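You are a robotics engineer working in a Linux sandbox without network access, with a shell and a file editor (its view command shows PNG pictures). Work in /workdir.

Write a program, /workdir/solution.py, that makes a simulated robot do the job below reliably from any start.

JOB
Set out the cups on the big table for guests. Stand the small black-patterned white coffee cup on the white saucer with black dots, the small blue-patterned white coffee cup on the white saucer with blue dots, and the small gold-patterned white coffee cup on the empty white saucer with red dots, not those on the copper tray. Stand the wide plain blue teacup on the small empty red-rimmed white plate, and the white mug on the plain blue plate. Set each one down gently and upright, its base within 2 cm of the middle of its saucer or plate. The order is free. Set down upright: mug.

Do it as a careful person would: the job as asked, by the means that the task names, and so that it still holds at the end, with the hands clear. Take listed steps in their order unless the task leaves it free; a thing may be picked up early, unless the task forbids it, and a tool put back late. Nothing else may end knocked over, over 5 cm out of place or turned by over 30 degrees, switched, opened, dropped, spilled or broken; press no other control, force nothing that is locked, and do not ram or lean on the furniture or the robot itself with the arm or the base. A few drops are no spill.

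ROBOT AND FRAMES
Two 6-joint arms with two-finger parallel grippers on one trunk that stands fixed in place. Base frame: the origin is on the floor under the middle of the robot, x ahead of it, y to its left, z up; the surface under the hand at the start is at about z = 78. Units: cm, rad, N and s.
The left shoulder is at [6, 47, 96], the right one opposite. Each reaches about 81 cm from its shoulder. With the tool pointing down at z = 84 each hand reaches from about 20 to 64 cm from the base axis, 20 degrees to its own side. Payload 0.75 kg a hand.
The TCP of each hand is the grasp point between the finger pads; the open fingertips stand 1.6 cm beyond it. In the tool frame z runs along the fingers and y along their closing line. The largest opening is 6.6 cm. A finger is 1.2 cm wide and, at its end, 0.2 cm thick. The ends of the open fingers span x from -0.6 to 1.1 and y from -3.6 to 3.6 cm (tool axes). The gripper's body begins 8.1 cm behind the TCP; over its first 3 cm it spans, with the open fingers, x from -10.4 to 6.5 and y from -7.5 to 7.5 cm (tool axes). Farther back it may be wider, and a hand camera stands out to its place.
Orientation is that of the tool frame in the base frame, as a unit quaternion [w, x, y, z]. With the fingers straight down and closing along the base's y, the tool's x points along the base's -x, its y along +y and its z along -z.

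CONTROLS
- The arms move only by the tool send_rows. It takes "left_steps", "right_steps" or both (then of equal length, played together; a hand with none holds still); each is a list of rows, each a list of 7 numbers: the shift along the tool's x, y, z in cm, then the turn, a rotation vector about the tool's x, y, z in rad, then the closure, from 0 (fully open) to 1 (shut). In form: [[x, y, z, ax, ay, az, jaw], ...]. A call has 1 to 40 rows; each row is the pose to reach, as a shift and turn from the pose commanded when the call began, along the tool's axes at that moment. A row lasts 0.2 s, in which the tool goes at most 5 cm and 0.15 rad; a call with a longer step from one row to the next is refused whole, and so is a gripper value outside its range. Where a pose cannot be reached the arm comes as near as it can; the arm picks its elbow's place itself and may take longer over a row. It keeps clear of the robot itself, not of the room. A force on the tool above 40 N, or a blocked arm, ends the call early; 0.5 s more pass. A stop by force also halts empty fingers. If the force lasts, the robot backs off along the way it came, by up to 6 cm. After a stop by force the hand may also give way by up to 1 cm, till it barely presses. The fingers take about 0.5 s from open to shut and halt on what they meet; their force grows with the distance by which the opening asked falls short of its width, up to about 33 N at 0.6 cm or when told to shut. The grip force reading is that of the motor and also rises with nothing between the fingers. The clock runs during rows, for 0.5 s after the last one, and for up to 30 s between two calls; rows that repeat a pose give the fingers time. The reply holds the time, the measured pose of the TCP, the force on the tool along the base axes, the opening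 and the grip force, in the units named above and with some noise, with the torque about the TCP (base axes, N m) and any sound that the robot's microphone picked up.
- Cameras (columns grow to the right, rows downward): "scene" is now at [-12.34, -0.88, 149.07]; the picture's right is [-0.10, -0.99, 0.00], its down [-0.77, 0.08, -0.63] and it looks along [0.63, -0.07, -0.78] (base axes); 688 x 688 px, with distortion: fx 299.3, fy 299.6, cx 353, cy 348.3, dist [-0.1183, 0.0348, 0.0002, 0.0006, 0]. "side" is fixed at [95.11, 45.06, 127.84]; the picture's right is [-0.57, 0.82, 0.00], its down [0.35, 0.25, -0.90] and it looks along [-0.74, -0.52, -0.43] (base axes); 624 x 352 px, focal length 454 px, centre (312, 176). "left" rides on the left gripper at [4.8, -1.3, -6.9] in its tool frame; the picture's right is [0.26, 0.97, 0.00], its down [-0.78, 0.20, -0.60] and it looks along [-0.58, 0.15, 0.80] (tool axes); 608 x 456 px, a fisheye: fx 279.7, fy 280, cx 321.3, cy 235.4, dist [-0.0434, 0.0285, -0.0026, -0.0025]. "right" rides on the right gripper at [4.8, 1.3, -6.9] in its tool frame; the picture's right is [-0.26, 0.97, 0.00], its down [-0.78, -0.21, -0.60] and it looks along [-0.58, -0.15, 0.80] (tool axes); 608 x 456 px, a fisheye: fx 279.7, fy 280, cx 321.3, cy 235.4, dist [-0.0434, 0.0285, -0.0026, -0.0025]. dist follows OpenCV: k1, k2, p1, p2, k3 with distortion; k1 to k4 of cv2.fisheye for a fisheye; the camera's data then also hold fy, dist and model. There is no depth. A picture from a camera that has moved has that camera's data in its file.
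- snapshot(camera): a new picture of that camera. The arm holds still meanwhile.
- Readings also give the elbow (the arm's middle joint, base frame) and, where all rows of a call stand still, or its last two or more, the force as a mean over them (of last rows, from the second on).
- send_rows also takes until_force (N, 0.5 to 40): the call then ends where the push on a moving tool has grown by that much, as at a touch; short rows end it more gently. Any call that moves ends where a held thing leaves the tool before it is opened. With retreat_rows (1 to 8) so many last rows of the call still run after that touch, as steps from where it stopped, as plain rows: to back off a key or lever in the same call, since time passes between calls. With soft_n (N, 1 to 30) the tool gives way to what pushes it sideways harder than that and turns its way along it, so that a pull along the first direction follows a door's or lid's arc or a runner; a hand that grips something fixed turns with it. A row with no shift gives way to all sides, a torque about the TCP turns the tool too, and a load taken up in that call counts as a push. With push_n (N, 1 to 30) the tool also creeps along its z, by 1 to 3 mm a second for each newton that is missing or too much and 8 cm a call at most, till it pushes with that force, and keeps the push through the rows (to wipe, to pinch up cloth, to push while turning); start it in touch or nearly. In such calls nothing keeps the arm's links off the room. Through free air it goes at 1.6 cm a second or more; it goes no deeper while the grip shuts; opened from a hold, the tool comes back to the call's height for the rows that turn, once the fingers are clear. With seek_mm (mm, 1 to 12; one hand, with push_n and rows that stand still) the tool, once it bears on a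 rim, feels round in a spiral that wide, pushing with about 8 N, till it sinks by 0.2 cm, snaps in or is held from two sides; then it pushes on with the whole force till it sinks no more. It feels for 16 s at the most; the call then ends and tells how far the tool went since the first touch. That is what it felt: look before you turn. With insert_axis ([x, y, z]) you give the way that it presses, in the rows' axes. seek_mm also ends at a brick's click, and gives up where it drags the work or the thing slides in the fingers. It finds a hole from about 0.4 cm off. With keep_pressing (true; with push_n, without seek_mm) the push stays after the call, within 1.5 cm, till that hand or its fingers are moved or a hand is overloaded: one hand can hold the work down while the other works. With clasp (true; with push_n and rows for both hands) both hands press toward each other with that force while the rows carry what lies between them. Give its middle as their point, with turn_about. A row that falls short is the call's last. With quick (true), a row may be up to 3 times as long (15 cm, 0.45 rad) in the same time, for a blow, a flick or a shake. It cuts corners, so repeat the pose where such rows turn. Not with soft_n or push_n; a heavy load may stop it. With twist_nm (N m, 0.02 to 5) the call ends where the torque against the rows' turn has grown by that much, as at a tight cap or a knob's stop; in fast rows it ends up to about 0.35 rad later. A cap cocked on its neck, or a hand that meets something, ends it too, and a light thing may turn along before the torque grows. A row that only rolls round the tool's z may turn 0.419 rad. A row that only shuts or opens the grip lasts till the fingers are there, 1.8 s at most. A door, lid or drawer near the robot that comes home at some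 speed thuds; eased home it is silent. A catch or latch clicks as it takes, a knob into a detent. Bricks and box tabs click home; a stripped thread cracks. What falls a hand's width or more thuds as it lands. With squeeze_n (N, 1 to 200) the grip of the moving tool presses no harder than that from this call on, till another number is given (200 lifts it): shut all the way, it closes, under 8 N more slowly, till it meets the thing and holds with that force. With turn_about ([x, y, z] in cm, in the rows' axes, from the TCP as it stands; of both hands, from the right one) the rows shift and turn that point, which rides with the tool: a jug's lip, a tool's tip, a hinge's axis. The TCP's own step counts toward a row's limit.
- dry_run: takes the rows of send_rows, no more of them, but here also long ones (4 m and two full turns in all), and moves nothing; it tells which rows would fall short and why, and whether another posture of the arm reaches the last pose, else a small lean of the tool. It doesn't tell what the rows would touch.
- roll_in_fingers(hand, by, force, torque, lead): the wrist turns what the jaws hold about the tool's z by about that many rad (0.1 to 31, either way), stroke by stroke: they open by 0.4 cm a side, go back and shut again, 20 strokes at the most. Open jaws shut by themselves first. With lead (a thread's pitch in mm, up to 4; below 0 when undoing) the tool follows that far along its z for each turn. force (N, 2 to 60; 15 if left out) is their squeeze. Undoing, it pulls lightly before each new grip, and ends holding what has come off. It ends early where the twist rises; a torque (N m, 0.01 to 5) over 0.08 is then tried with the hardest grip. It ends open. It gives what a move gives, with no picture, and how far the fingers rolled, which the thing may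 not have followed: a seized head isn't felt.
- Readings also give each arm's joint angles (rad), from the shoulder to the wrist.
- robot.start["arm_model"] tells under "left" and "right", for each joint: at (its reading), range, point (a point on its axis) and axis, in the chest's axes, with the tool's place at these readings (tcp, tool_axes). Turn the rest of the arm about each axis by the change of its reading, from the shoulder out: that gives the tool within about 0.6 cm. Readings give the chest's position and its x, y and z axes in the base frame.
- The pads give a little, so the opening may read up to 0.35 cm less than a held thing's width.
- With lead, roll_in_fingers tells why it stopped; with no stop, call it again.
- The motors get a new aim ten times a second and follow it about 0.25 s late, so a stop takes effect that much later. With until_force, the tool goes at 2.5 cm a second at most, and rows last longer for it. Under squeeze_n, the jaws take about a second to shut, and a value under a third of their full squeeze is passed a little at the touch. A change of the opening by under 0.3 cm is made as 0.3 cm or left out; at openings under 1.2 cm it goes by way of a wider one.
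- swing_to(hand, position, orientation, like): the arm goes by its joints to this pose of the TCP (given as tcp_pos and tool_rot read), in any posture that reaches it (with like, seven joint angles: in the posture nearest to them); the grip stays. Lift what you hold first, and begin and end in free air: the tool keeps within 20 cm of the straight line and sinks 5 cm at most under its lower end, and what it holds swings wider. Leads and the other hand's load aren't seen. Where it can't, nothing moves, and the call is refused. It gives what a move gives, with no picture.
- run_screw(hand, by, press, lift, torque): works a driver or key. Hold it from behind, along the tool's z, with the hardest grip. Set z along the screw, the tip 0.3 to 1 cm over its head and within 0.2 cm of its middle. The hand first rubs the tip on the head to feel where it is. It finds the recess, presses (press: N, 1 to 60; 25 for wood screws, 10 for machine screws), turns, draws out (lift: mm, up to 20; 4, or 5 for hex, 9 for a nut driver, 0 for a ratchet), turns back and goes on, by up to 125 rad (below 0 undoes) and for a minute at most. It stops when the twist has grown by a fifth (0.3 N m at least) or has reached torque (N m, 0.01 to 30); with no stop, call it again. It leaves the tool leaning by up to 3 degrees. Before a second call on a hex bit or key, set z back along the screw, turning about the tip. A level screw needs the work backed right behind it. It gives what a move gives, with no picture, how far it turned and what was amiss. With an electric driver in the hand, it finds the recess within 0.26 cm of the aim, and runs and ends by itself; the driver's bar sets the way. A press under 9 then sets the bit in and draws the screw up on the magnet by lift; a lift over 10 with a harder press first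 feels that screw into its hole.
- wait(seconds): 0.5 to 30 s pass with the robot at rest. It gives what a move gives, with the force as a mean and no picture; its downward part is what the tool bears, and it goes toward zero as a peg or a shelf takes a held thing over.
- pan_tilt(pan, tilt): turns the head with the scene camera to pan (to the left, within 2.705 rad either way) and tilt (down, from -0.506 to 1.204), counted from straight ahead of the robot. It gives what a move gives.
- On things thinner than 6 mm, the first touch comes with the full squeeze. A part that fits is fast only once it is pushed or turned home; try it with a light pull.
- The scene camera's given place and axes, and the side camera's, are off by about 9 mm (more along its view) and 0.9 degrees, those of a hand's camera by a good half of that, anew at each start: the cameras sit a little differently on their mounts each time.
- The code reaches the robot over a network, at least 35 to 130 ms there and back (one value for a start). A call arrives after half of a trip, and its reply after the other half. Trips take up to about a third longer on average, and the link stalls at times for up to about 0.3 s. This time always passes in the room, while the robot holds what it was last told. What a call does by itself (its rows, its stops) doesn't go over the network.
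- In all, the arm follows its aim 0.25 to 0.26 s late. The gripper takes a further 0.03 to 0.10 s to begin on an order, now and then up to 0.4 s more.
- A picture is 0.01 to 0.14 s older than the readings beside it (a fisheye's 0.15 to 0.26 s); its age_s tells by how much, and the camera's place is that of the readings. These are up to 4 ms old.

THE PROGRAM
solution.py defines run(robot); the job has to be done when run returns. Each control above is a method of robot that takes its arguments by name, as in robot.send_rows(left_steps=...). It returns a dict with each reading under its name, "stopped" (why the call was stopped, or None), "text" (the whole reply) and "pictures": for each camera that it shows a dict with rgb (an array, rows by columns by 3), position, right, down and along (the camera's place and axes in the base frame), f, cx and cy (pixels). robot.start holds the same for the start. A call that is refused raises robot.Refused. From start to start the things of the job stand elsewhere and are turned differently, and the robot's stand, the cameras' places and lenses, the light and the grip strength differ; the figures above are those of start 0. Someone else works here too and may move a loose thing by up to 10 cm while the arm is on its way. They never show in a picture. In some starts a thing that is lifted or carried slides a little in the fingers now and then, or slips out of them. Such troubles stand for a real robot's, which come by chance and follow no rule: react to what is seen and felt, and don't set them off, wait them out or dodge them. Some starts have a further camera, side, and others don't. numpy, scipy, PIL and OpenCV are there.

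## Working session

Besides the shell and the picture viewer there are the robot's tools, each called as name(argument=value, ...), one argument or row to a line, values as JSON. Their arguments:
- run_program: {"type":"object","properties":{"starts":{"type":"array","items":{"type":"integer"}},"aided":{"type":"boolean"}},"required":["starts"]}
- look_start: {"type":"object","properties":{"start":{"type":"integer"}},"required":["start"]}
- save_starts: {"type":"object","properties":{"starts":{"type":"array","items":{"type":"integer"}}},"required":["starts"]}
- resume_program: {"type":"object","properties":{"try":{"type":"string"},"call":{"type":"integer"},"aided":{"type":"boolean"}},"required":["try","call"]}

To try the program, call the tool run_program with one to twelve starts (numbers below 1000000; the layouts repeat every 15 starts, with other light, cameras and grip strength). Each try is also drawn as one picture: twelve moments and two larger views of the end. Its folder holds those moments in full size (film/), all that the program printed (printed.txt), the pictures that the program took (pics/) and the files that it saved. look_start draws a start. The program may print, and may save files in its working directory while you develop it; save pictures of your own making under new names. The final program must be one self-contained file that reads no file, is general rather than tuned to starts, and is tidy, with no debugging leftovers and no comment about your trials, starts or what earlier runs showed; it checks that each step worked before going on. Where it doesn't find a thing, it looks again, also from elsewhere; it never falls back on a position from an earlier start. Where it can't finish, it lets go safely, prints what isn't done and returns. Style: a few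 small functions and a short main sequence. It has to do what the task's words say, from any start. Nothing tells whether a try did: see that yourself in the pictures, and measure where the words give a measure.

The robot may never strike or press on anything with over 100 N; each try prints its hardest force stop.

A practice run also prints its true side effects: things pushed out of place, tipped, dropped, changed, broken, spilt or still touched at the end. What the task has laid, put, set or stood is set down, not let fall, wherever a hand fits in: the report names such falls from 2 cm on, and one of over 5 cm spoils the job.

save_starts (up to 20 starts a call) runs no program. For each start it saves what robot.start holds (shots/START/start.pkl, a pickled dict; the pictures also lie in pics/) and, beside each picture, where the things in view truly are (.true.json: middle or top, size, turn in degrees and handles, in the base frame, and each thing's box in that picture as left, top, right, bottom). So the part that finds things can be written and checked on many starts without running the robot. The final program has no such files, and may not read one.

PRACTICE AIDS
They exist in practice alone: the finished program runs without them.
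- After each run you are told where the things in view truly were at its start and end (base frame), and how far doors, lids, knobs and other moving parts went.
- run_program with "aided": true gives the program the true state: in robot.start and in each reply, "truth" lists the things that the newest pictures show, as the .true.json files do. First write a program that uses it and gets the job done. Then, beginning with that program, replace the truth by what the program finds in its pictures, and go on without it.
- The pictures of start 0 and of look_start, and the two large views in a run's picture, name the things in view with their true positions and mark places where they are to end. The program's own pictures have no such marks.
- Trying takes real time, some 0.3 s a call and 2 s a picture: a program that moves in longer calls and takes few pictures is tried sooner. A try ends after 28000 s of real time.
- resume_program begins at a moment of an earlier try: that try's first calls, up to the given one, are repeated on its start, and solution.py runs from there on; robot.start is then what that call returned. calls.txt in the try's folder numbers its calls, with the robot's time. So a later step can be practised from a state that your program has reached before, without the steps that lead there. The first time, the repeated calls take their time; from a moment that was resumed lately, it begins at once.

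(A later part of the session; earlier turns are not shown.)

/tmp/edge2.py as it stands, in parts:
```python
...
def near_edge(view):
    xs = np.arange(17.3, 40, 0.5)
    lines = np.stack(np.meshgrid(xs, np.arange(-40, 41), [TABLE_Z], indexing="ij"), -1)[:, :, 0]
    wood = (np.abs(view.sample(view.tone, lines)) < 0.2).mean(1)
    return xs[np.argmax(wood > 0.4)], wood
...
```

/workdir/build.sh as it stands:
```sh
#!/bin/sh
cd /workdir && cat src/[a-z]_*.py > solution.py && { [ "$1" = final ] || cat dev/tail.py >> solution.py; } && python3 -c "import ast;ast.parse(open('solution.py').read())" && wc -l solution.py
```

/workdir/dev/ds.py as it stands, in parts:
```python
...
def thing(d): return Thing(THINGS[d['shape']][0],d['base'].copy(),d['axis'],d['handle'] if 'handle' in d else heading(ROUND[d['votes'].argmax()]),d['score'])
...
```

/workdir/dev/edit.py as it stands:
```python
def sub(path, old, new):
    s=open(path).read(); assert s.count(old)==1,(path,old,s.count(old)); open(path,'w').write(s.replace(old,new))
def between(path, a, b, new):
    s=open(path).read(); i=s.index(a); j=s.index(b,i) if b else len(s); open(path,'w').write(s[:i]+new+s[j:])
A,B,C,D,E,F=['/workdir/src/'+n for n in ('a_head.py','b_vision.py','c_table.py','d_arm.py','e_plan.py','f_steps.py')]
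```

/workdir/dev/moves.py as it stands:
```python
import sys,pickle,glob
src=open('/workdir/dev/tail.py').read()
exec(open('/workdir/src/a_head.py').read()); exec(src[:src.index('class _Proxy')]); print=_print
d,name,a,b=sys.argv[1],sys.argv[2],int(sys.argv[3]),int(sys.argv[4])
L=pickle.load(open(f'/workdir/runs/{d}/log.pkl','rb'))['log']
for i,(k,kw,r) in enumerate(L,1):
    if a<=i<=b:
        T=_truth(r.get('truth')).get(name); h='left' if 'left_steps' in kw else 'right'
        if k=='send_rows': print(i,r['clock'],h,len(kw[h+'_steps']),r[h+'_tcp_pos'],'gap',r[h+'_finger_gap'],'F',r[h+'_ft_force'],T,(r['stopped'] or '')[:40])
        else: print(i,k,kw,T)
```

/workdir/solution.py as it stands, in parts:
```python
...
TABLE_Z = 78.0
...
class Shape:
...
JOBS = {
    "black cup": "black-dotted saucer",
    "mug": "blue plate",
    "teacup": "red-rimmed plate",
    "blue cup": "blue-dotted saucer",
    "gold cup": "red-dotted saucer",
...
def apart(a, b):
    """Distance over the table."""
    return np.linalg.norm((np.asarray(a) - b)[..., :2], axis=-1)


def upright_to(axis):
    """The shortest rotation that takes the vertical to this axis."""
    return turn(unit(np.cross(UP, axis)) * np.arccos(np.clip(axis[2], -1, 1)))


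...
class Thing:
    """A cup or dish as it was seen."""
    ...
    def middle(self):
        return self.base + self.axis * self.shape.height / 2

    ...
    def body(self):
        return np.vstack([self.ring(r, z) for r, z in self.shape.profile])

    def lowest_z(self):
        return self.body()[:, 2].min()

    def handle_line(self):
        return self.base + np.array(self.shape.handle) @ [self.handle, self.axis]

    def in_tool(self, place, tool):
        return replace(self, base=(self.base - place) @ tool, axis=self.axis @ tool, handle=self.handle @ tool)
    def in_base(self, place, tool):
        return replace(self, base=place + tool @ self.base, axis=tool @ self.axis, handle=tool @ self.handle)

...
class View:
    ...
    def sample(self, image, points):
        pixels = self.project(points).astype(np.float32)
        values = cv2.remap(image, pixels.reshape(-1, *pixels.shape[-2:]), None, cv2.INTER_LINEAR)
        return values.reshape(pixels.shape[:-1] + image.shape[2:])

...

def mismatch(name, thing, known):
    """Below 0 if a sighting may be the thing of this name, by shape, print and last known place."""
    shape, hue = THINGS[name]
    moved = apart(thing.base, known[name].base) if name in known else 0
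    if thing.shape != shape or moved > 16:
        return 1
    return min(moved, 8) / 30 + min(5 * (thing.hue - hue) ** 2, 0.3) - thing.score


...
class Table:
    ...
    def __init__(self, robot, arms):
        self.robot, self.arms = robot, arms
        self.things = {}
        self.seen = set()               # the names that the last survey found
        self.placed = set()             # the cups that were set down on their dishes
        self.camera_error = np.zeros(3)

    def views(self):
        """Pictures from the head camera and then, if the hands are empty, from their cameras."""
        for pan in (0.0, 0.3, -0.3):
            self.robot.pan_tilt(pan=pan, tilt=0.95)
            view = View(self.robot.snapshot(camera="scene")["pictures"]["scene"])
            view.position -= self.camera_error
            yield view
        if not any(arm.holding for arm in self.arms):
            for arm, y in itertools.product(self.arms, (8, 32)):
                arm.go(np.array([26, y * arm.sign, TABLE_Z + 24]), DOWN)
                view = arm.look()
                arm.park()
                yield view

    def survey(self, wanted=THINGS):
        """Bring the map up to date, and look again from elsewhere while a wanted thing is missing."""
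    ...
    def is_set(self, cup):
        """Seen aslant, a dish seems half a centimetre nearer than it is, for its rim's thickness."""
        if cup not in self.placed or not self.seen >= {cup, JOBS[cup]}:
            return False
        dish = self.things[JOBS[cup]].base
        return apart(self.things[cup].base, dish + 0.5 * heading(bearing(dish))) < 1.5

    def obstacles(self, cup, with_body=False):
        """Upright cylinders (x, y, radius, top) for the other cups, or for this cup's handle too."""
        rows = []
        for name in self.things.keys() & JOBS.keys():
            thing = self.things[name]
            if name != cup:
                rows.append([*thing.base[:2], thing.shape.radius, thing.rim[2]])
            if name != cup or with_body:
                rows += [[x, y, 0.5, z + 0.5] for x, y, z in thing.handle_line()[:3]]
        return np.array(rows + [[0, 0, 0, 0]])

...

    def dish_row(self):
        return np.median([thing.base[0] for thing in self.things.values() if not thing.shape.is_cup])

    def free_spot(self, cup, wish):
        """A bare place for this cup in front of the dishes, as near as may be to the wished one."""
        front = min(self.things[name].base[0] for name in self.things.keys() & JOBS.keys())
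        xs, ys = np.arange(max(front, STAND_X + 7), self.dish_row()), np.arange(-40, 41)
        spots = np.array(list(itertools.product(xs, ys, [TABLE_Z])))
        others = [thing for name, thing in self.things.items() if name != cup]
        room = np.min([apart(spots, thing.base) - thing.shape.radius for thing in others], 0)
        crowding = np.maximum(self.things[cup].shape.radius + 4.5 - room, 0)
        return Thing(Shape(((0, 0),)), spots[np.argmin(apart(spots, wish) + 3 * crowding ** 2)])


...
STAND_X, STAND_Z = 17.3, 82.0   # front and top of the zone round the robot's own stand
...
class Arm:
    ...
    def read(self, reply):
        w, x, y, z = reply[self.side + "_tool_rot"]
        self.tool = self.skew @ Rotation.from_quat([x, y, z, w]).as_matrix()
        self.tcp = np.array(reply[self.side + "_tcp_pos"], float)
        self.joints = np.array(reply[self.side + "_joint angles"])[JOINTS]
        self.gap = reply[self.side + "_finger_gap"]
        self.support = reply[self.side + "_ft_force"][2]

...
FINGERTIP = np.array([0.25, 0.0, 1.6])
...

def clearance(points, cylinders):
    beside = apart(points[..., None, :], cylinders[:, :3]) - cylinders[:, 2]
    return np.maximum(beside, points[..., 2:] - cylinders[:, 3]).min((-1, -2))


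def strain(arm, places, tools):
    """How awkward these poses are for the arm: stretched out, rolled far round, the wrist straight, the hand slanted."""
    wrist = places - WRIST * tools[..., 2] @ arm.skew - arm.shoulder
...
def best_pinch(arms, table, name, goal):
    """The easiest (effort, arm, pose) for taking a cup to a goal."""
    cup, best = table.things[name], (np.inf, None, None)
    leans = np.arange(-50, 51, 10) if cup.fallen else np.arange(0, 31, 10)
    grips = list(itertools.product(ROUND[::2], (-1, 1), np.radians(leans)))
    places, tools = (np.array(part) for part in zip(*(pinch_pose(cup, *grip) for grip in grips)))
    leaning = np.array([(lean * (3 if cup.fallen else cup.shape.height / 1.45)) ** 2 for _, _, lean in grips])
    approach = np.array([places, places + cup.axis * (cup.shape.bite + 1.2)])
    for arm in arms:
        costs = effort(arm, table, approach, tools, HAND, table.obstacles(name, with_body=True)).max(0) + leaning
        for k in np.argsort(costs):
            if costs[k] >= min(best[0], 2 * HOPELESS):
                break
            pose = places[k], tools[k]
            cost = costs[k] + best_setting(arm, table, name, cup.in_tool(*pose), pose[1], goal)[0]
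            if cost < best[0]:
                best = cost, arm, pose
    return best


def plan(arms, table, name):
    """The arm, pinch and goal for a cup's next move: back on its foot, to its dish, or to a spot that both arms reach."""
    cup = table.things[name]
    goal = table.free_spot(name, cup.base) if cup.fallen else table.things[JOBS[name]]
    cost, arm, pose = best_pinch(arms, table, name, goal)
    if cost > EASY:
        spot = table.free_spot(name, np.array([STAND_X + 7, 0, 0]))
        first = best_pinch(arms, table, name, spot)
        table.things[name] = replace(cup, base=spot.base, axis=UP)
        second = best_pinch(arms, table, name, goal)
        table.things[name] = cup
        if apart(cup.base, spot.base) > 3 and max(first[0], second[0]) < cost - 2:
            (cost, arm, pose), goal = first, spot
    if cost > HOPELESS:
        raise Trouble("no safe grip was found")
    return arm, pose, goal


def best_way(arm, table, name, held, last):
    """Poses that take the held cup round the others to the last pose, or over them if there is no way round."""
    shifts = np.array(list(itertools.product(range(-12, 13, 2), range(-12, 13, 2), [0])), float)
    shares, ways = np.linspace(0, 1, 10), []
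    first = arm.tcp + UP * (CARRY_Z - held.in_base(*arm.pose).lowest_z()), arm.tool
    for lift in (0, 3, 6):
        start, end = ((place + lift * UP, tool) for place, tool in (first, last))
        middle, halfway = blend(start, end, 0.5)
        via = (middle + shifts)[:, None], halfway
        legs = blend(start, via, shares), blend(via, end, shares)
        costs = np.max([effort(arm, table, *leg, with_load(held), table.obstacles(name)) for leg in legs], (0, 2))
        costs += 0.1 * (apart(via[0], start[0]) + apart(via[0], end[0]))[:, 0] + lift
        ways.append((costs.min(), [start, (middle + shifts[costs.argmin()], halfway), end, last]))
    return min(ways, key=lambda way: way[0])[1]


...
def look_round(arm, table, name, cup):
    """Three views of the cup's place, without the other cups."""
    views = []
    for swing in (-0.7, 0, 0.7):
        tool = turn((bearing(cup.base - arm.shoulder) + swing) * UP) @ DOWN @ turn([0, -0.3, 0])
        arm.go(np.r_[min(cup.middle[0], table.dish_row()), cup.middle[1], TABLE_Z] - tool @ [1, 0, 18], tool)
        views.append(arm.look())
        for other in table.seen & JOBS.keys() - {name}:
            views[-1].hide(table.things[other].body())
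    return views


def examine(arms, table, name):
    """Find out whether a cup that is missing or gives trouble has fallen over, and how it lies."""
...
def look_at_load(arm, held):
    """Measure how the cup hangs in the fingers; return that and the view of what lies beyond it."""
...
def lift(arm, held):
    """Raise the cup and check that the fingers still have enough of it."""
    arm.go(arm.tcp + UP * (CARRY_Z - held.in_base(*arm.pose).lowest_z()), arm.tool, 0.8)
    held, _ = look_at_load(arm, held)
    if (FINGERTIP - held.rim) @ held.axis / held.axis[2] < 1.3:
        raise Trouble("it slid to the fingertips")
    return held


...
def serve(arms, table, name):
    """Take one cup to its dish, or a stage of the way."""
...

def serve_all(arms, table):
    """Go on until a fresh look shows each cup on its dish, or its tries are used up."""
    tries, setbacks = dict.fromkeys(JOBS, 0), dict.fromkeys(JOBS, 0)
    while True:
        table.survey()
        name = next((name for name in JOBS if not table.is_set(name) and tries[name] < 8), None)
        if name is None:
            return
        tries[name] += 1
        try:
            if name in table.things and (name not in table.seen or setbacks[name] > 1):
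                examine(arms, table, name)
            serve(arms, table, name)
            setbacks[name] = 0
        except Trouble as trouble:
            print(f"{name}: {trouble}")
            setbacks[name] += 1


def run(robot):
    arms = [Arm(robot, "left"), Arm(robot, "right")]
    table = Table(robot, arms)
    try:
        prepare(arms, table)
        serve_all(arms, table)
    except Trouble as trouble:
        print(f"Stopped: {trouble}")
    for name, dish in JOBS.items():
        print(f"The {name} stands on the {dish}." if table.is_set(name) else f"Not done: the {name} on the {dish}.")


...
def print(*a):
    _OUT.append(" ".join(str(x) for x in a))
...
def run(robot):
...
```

```bash
cd /workdir; python3 dev/moves.py 016_start51 "blue cup" 196 212 | cut -c1-200; cat dev/show_looks.py | head -40; python3 dev/show_looks.py 016_start51#198 016_start51#201 016_start51#206 016_start51#306
```

```text
196 382.5 left 12 [22.88, 41.94, 100.15] gap 3.3 F [2.9, -1.9, -9.0] (array([26.4, 12.5, 77.6]), -59.0, 87) 
197 388.6 left 26 [26.22, 17.07, 91.27] gap 3.3 F [-11.3, 8.5, 0.6] (array([26.4, 12.5, 77.6]), -59.0, 87) 
198 snapshot {'camera': 'left'} (array([26.4, 12.5, 77.6]), -59.0, 87)
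199 390.2 left 3 [28.84, 19.23, 91.89] gap 3.3 F [-12.8, 6.8, -0.3] (array([26.4, 12.5, 77.6]), -59.0, 87) 
200 392.6 left 9 [28.72, 18.94, 81.51] gap 3.3 F [2.1, -1.3, 5.4] (array([26.4, 12.5, 77.6]), -59.0, 87) 
201 snapshot {'camera': 'left'} (array([26.4, 12.5, 77.6]), -59.0, 87)
202 394.4 left 5 [27.13, 17.75, 80.88] gap 3.3 F [12.8, -8.5, -6.5] (array([26.4, 12.5, 77.6]), -59.0, 87) 
203 395.7 left 4 [25.85, 17.13, 81.01] gap 3.3 F [10.9, -8.2, -7.5] (array([26.3, 12.4, 77.7]), -58.0, 82) 
204 401.9 left 4 [25.85, 17.04, 81.27] gap 0.66 F [5.6, -4.7, -5.7] (array([25.6, 12.7, 77.7]), -59.0, 81) 
205 403.9 left 7 [25.89, 17.08, 85.59] gap 0.34 F [1.3, -1.3, -9.3] (array([25.5, 12.7, 81.1]), -59.0, 72) 
206 snapshot {'camera': 'left'} (array([25.5, 12.7, 81.1]), -59.0, 72)
207 405.7 left 3 [25.97, 17.01, 85.21] gap 0.32 F [2.7, -1.3, 4.4] (array([25.6, 12.6, 80.7]), -59.0, 72) 
208 406.9 left 3 [25.81, 17.07, 84.78] gap 0.32 F [-2.8, 3.9, 3.1] (array([25.4, 12.7, 80.3]), -59.0, 72) 
209 408.0 left 3 [25.91, 17.07, 84.52] gap 0.32 F [1.4, -1.4, 5.1] (array([25.6, 12.7, 80. ]), -59.0, 72) 
210 409.2 left 3 [25.71, 17.26, 83.92] gap 0.32 F [-2.5, 0.3, 3.1] (array([25.4, 12.9, 79.4]), -59.0, 72) 
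211 410.6 left 4 [26.12, 16.93, 83.6] gap 0.32 F [-9.4, 9.0, 3.5] (array([25.8, 12.6, 79.1]), -59.0, 72) 
212 411.9 left 4 [25.65, 17.33, 83.09] gap 0.32 F [3.3, -2.9, 4.1] (array([25.3, 13. , 78.5]), -59.0, 72) 
import sys
exec(open('/workdir/dev/ds.py').read())
ims=[]
for spec in sys.argv[1:]:
    run,call=spec.split('#'); l=[l for l in looks(run) if l['call']==int(call)][0]
    v=view_of(l); im=np.array(Image.open(l['file']).convert('RGB'))
    if l.get('track') and l['track'][1]:
        t=thing(l['track'][1]); draw(v,im,outline(t,v.position)[0],(0,255,0))
        if t.shape.is_cup: draw(v,im,t.handle_line(),(255,0,255),2)
    if l.get('held'):
        t=to_base(l,thing(l['held'])); draw(v,im,outline(t,v.position)[0],(255,0,0))
    cv2.putText(im,tag(l),(5,20),0,0.6,(255,255,0),2); ims.append(im)
while len(ims)%2: ims.append(ims[0]*0)
Image.fromarray(np.vstack([np.hstack(ims[i:i+2]) for i in range(0,len(ims),2)])).save('/tmp/v.png')
```

View /tmp/v.png

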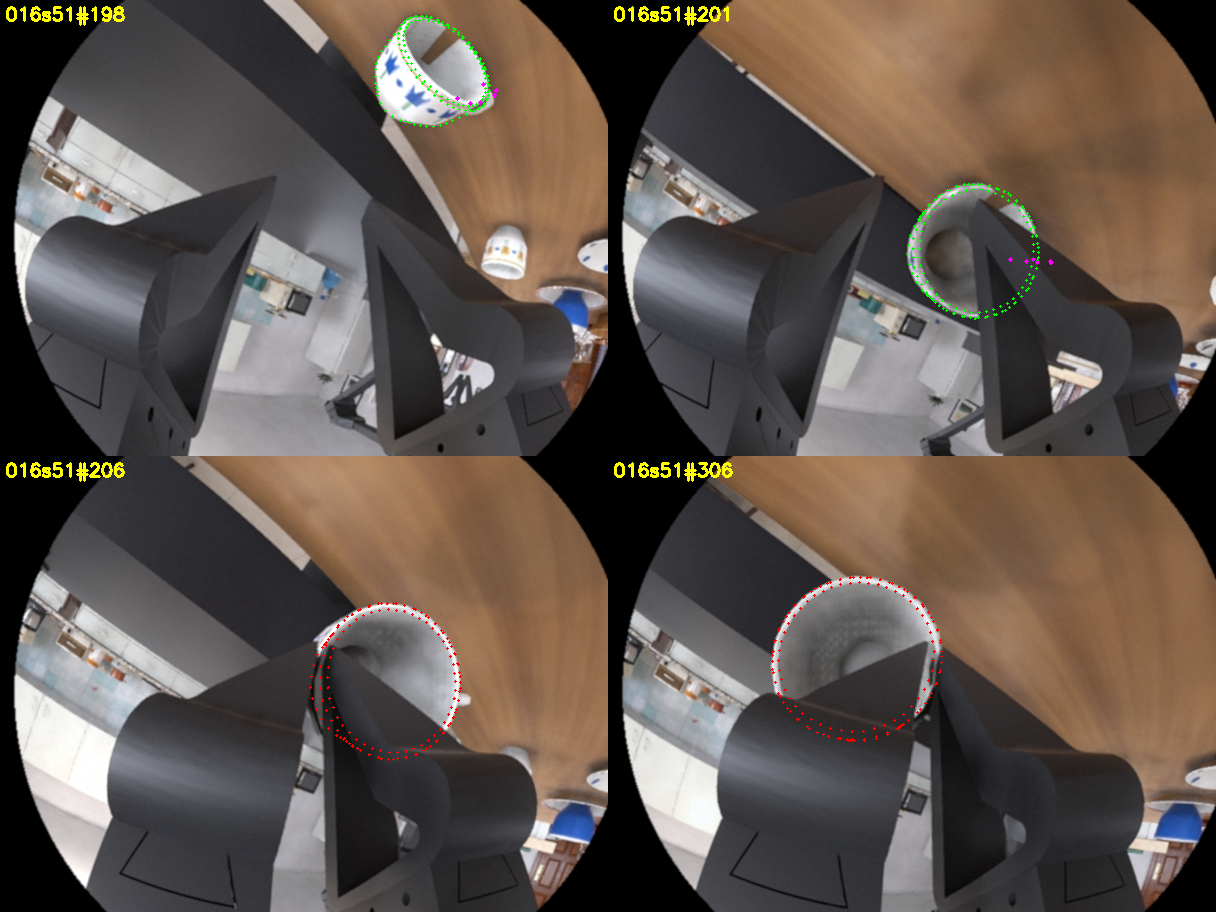

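```bash
cd /workdir; cp -r src /tmp/src_v4a; cat > /tmp/e.py <<'E'
exec(open('/workdir/dev/edit.py').read())
sub(A,'''    def lowest_z(self):
        return self.body()[:, 2].min()
''','''    def lowest_z(self):
        return self.body()[:, 2].min()

    def cylinder(self):
        """The upright cylinder (x, y, radius, top) that holds it."""
        return [*self.middle[:2], apart(self.body(), self.middle).max(), self.body()[:, 2].max()]
''')
sub(C,'''def mismatch(name, thing, known):''','''def near_edge(view):
    """The x at which the table's wood begins."""
    xs = np.arange(STAND_X, 40, 0.5)
    lines = np.array([[(x, y, TABLE_Z) for y in range(-30, 31)] for x in xs])
    return xs[np.argmax((np.abs(view.sample(view.tone, lines)) < 0.2).mean(1) > 0.4)]


def mismatch(name, thing, known):''')
sub(C,'''        self.camera_error = np.zeros(3)
''','''        self.camera_error = np.zeros(3)
        self.edge = STAND_X
''')
sub(C,'''            view.position -= self.camera_error
''','''            view.position -= self.camera_error
            self.edge = near_edge(view)
''')
between(C,'''    def obstacles(self''','''    def dish_row''','''    def obstacles(self, cup, with_handle=False):
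        """Upright cylinders for the other cups and their handles, and if asked for this cup's handle."""
        rows = [[0, 0, 0, 0]]
        for name in self.things.keys() & JOBS.keys():
            if name != cup:
                rows.append(self.things[name].cylinder())
            if name != cup or with_handle:
                rows += [[x, y, 0.5, z + 0.5] for x, y, z in self.things[name].handle_line()[:3]]
        return np.array(rows)

    def ground(self):
        """The same for what only a leaning hand can meet: the dishes, the table and what stands behind the dishes."""
        dishes = [thing.cylinder() for thing in self.things.values() if not thing.shape.is_cup]
        return np.array(dishes + [[0, 0, 1000, TABLE_Z], [self.dish_row() + 1008, 0, 1000, TABLE_Z + 8]])

''')
s=open(C).read(); i=s.index('    def free_spot')
open(C,'w').write(s[:i]+'''    def free_spot(self, cup, wish):
        """A bare place for this cup between the table's edge and the dishes, as near as may be to the wished one."""
        spots = np.array(list(itertools.product(np.arange(self.edge + 4.5, self.dish_row()), range(-40, 41), [TABLE_Z])))
        others = np.array([thing.cylinder() for name, thing in self.things.items() if name != cup])
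        crowding = np.maximum(self.things[cup].shape.radius + 4.5 - clearance(spots[:, None], others), 0)
        return Thing(Shape(((0, 0),)), spots[np.argmin(apart(spots, wish) + 3 * crowding ** 2)])
''')
sub(E,'''def clearance(points, cylinders):
    beside = apart(points[..., None, :], cylinders[:, :3]) - cylinders[:, 2]
    return np.maximum(beside, points[..., 2:] - cylinders[:, 3]).min((-1, -2))


''','')
sub(A,'''def upright_to(axis):''','''def clearance(points, cylinders):
    """The least distance of these points from upright cylinders (x, y, radius, top)."""
    beside = apart(points[..., None, :], cylinders[:, :3]) - cylinders[:, 2]
    return np.maximum(beside, points[..., 2:] - cylinders[:, 3]).min((-1, -2))


def upright_to(axis):''')
sub(E,'with_body=True','with_handle=True')
sub(E,'''np.array([STAND_X + 7, 0, 0])''','''np.array([table.edge, 0, 0])''')
sub(E,'''        costs += 0.1 * (apart(via[0], start[0]) + apart(via[0], end[0]))[:, 0] + lift
''','''        overhang = np.maximum(table.edge + 2 - (via[0] + halfway @ held.base)[..., 0], 0)
        costs += (0.1 * (apart(via[0], start[0]) + apart(via[0], end[0])) + overhang ** 2)[:, 0] + lift
''')
sub(F,'''table.seen & JOBS.keys() - {name}:''','''table.things.keys() & JOBS.keys() - {name}:''')
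sub(F,'''    held, _ = look_at_load(arm, held)
    if (FINGERTIP - held.rim) @ held.axis / held.axis[2] < 1.3:
''','''    held, _ = look_at_load(arm, held)
    if (FINGERTIP - held.rim) @ held.axis / held.axis[2] < 1.3 and not held.in_base(*arm.pose).fallen:
''')
between(F,'''def serve_all''','''def run(robot)''','''def serve_all(arms, table):
    """Go on until a fresh look shows each cup on its dish, or its tries are used up; a troublesome cup waits."""
    tries, setbacks = dict.fromkeys(JOBS, 0), dict.fromkeys(JOBS, 0)
    while True:
        table.survey()
        waiting = [name for name in JOBS if not table.is_set(name) and tries[name] < 12 and setbacks[name] < 6]
        if not waiting:
            return
        name = min(waiting, key=lambda name: setbacks[name] // 3)
        tries[name] += 1
        try:
            if name in table.things and (name not in table.seen or setbacks[name] > 1):
                examine(arms, table, name)
            serve(arms, table, name)
            setbacks[name] = 0
        except Trouble as trouble:
            print(f"{name}: {trouble}")
            setbacks[name] += 1


''')
E
python3 /tmp/e.py && ./build.sh && python3 -c "import ast;ast.parse(open('solution.py').read())"; cat dev/t_plan.py | head -50
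```

```text
1056 solution.py
import sys,pickle,json
s=open('/workdir/solution.py').read(); exec(s[:s.index('class _Proxy')]); print=_print
rng=np.random.default_rng(int(sys.argv[1])); shake=int(sys.argv[1])>0
for i in range(15):
    st=pickle.load(open(f'/workdir/shots/{i}/start.pkl','rb'))
    class R: start=st
    arms=[Arm(R,'left'),Arm(R,'right')]; t=Table(R,arms)
    for a in arms: a.skew=turn(rng.normal(0,0.04,3)*shake)
    T=_truth(json.load(open(f'/workdir/shots/{i}/pics/000_scene.true.json'))['things'])
    t.things={n:Thing(THINGS[n][0],np.r_[c[:2],78],handle=heading(np.radians(y))*(n in JOBS)) for n,(c,y,_) in T.items()}
    out=[]
    for n in JOBS:
        if shake:
            for _ in range(50):
                p=t.things[n].base+heading(rng.uniform(0,7))*rng.uniform(6,10)
                if p[0]>21 and all(apart(p,o.base)>o.shape.radius+THINGS[n][0].radius+1.5 for m,o in t.things.items() if m!=n): t.things[n].base=p; t.things[n].handle=heading(rng.uniform(0,7)); break
        for k in range(3):
            try: arm,pose,goal=plan(arms,t,n)
            except Trouble as e: out.append('%s FAIL %s'%(n,t.things[n].base)); break
            c=best_pinch([arm],t,n,goal)[0]; held=t.things[n].in_tool(*pose); p=best_setting(arm,t,n,held,pose[1],goal)[1]
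            out.append('%s%s%d:%.0f%s'%(n[:3],arm.side[0].upper(),round(np.degrees(np.arccos(-pose[1][2,2]))),c,'' if goal.shape.well else '>'))
            t.things[n]=replace(held.in_base(*p),axis=UP)
            if goal.shape.well: break
    print(i,' '.join(out))
```

```bash
cd /workdir; sed -i 's/for y in range(-30, 31)\] for x in xs/for y in range(-40, 41)] for x in xs/; s/< 0.2).mean(1) > 0.4)/< 0.2).mean(1) > 0.3)/' src/c_table.py; ./build.sh; sed -i 's/^    out=\[\]$/    out=[]; t.edge=24 if t.dish_row()>46 else 21/; s/p\[0\]>21 and/p[0]>t.edge+1.5 and/' dev/t_plan.py; export OMP_NUM_THREADS=1 OPENBLAS_NUM_THREADS=1; (python3 dev/t_plan.py 0 > /tmp/p0 & python3 dev/t_plan.py 1 > /tmp/p1; wait); cat /tmp/p0 /tmp/p1
```

```text
1056 solution.py
0 blaR20:3 mugL1:0 teaR7:0 bluR30:7 golL30:6
1 blaR10:2 mugL1:0 teaR7:0 bluR20:5 golR1:0> golL20:3
2 blaR20:3 mugL1:0 teaR7:0 bluR20:5 golL30:4
3 blaR20:3 mugL1:0 teaR7:0 bluR30:5 golL30:6
4 blaL10:1 mugL1:0 teaR7:0 bluL1:0> bluR20:3 golL20:2
5 blaL20:2 mugL1:0 teaR7:0 bluR30:6 golL30:8
6 blaR30:4 mugL1:0 teaR7:0 bluL1:0> bluR10:1 golL30:6
7 blaL20:3 mugL1:0 teaR7:0 bluL1:0> bluR20:2 golL20:2
8 blaR20:3 mugL1:0 teaR7:0 bluR20:3 golR10:1> golL20:3
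9 blaR20:4 mugL1:0 teaR7:0 bluL1:0> bluR10:2 golR1:0> golL10:1
10 blaR20:4 mugL1:0 teaR7:0 bluR30:4 golL30:6
11 blaL10:1 mugL1:0 teaR7:0 bluL1:0> bluR10:2 golL20:5
12 blaR20:3 mugL1:0 teaR7:0 bluR20:4 golR1:0> golL10:1
13 blaL20:2 mugL1:0 teaR7:0 bluL1:0> bluR20:2 golL10:2
14 blaR20:3 mugL1:0 teaR7:0 bluR30:7 golR1:0> golL10:1
0 blaR20:2 mugL1:0 teaR7:0 bluL1:0> bluR1:2 golL20:2
1 blaR10:1 mugL1:0 teaR7:0 bluR10:0 golR1:0> golL20:3
2 blaR20:3 mugL1:0 teaR7:0 bluR20:2 golR1:0> golL10:0
3 blaR20:3 mugL1:0 teaR7:0 bluL10:0> bluR10:1 golL20:4
4 blaL10:1 mugL1:0 teaR7:0 bluL1:0> bluR20:3 golL10:2
5 blaL20:3 mugL1:0 teaR7:0 bluR30:7 golL30:6
6 blaR30:4 mugL1:0 teaR7:0 bluL1:0> bluR10:0 golL10:2
7 blaL20:4 mugL1:0 teaR7:0 bluL1:0> bluR20:2 golL10:1
8 blaR20:2 mugL1:0 teaR7:0 bluR30:7 golR1:0> golL20:2
9 blaR30:4 mugL1:0 teaR7:0 bluL1:0> bluR10:1 golL20:5
10 blaR20:4 mugL1:0 teaR7:0 bluR10:1 golL10:1
11 blaL10:1 mugL1:0 teaR7:0 bluR20:5 golR1:0> golL10:2
12 blaR20:4 mugL1:0 teaR7:0 bluR30:7 golR1:0> golL10:2
13 blaL10:1 mugL1:0 teaR7:0 bluL1:0> bluR10:1 golL30:6
14 blaR20:3 mugL1:0 teaR7:0 bluL1:0> bluR10:1 golL20:2
```

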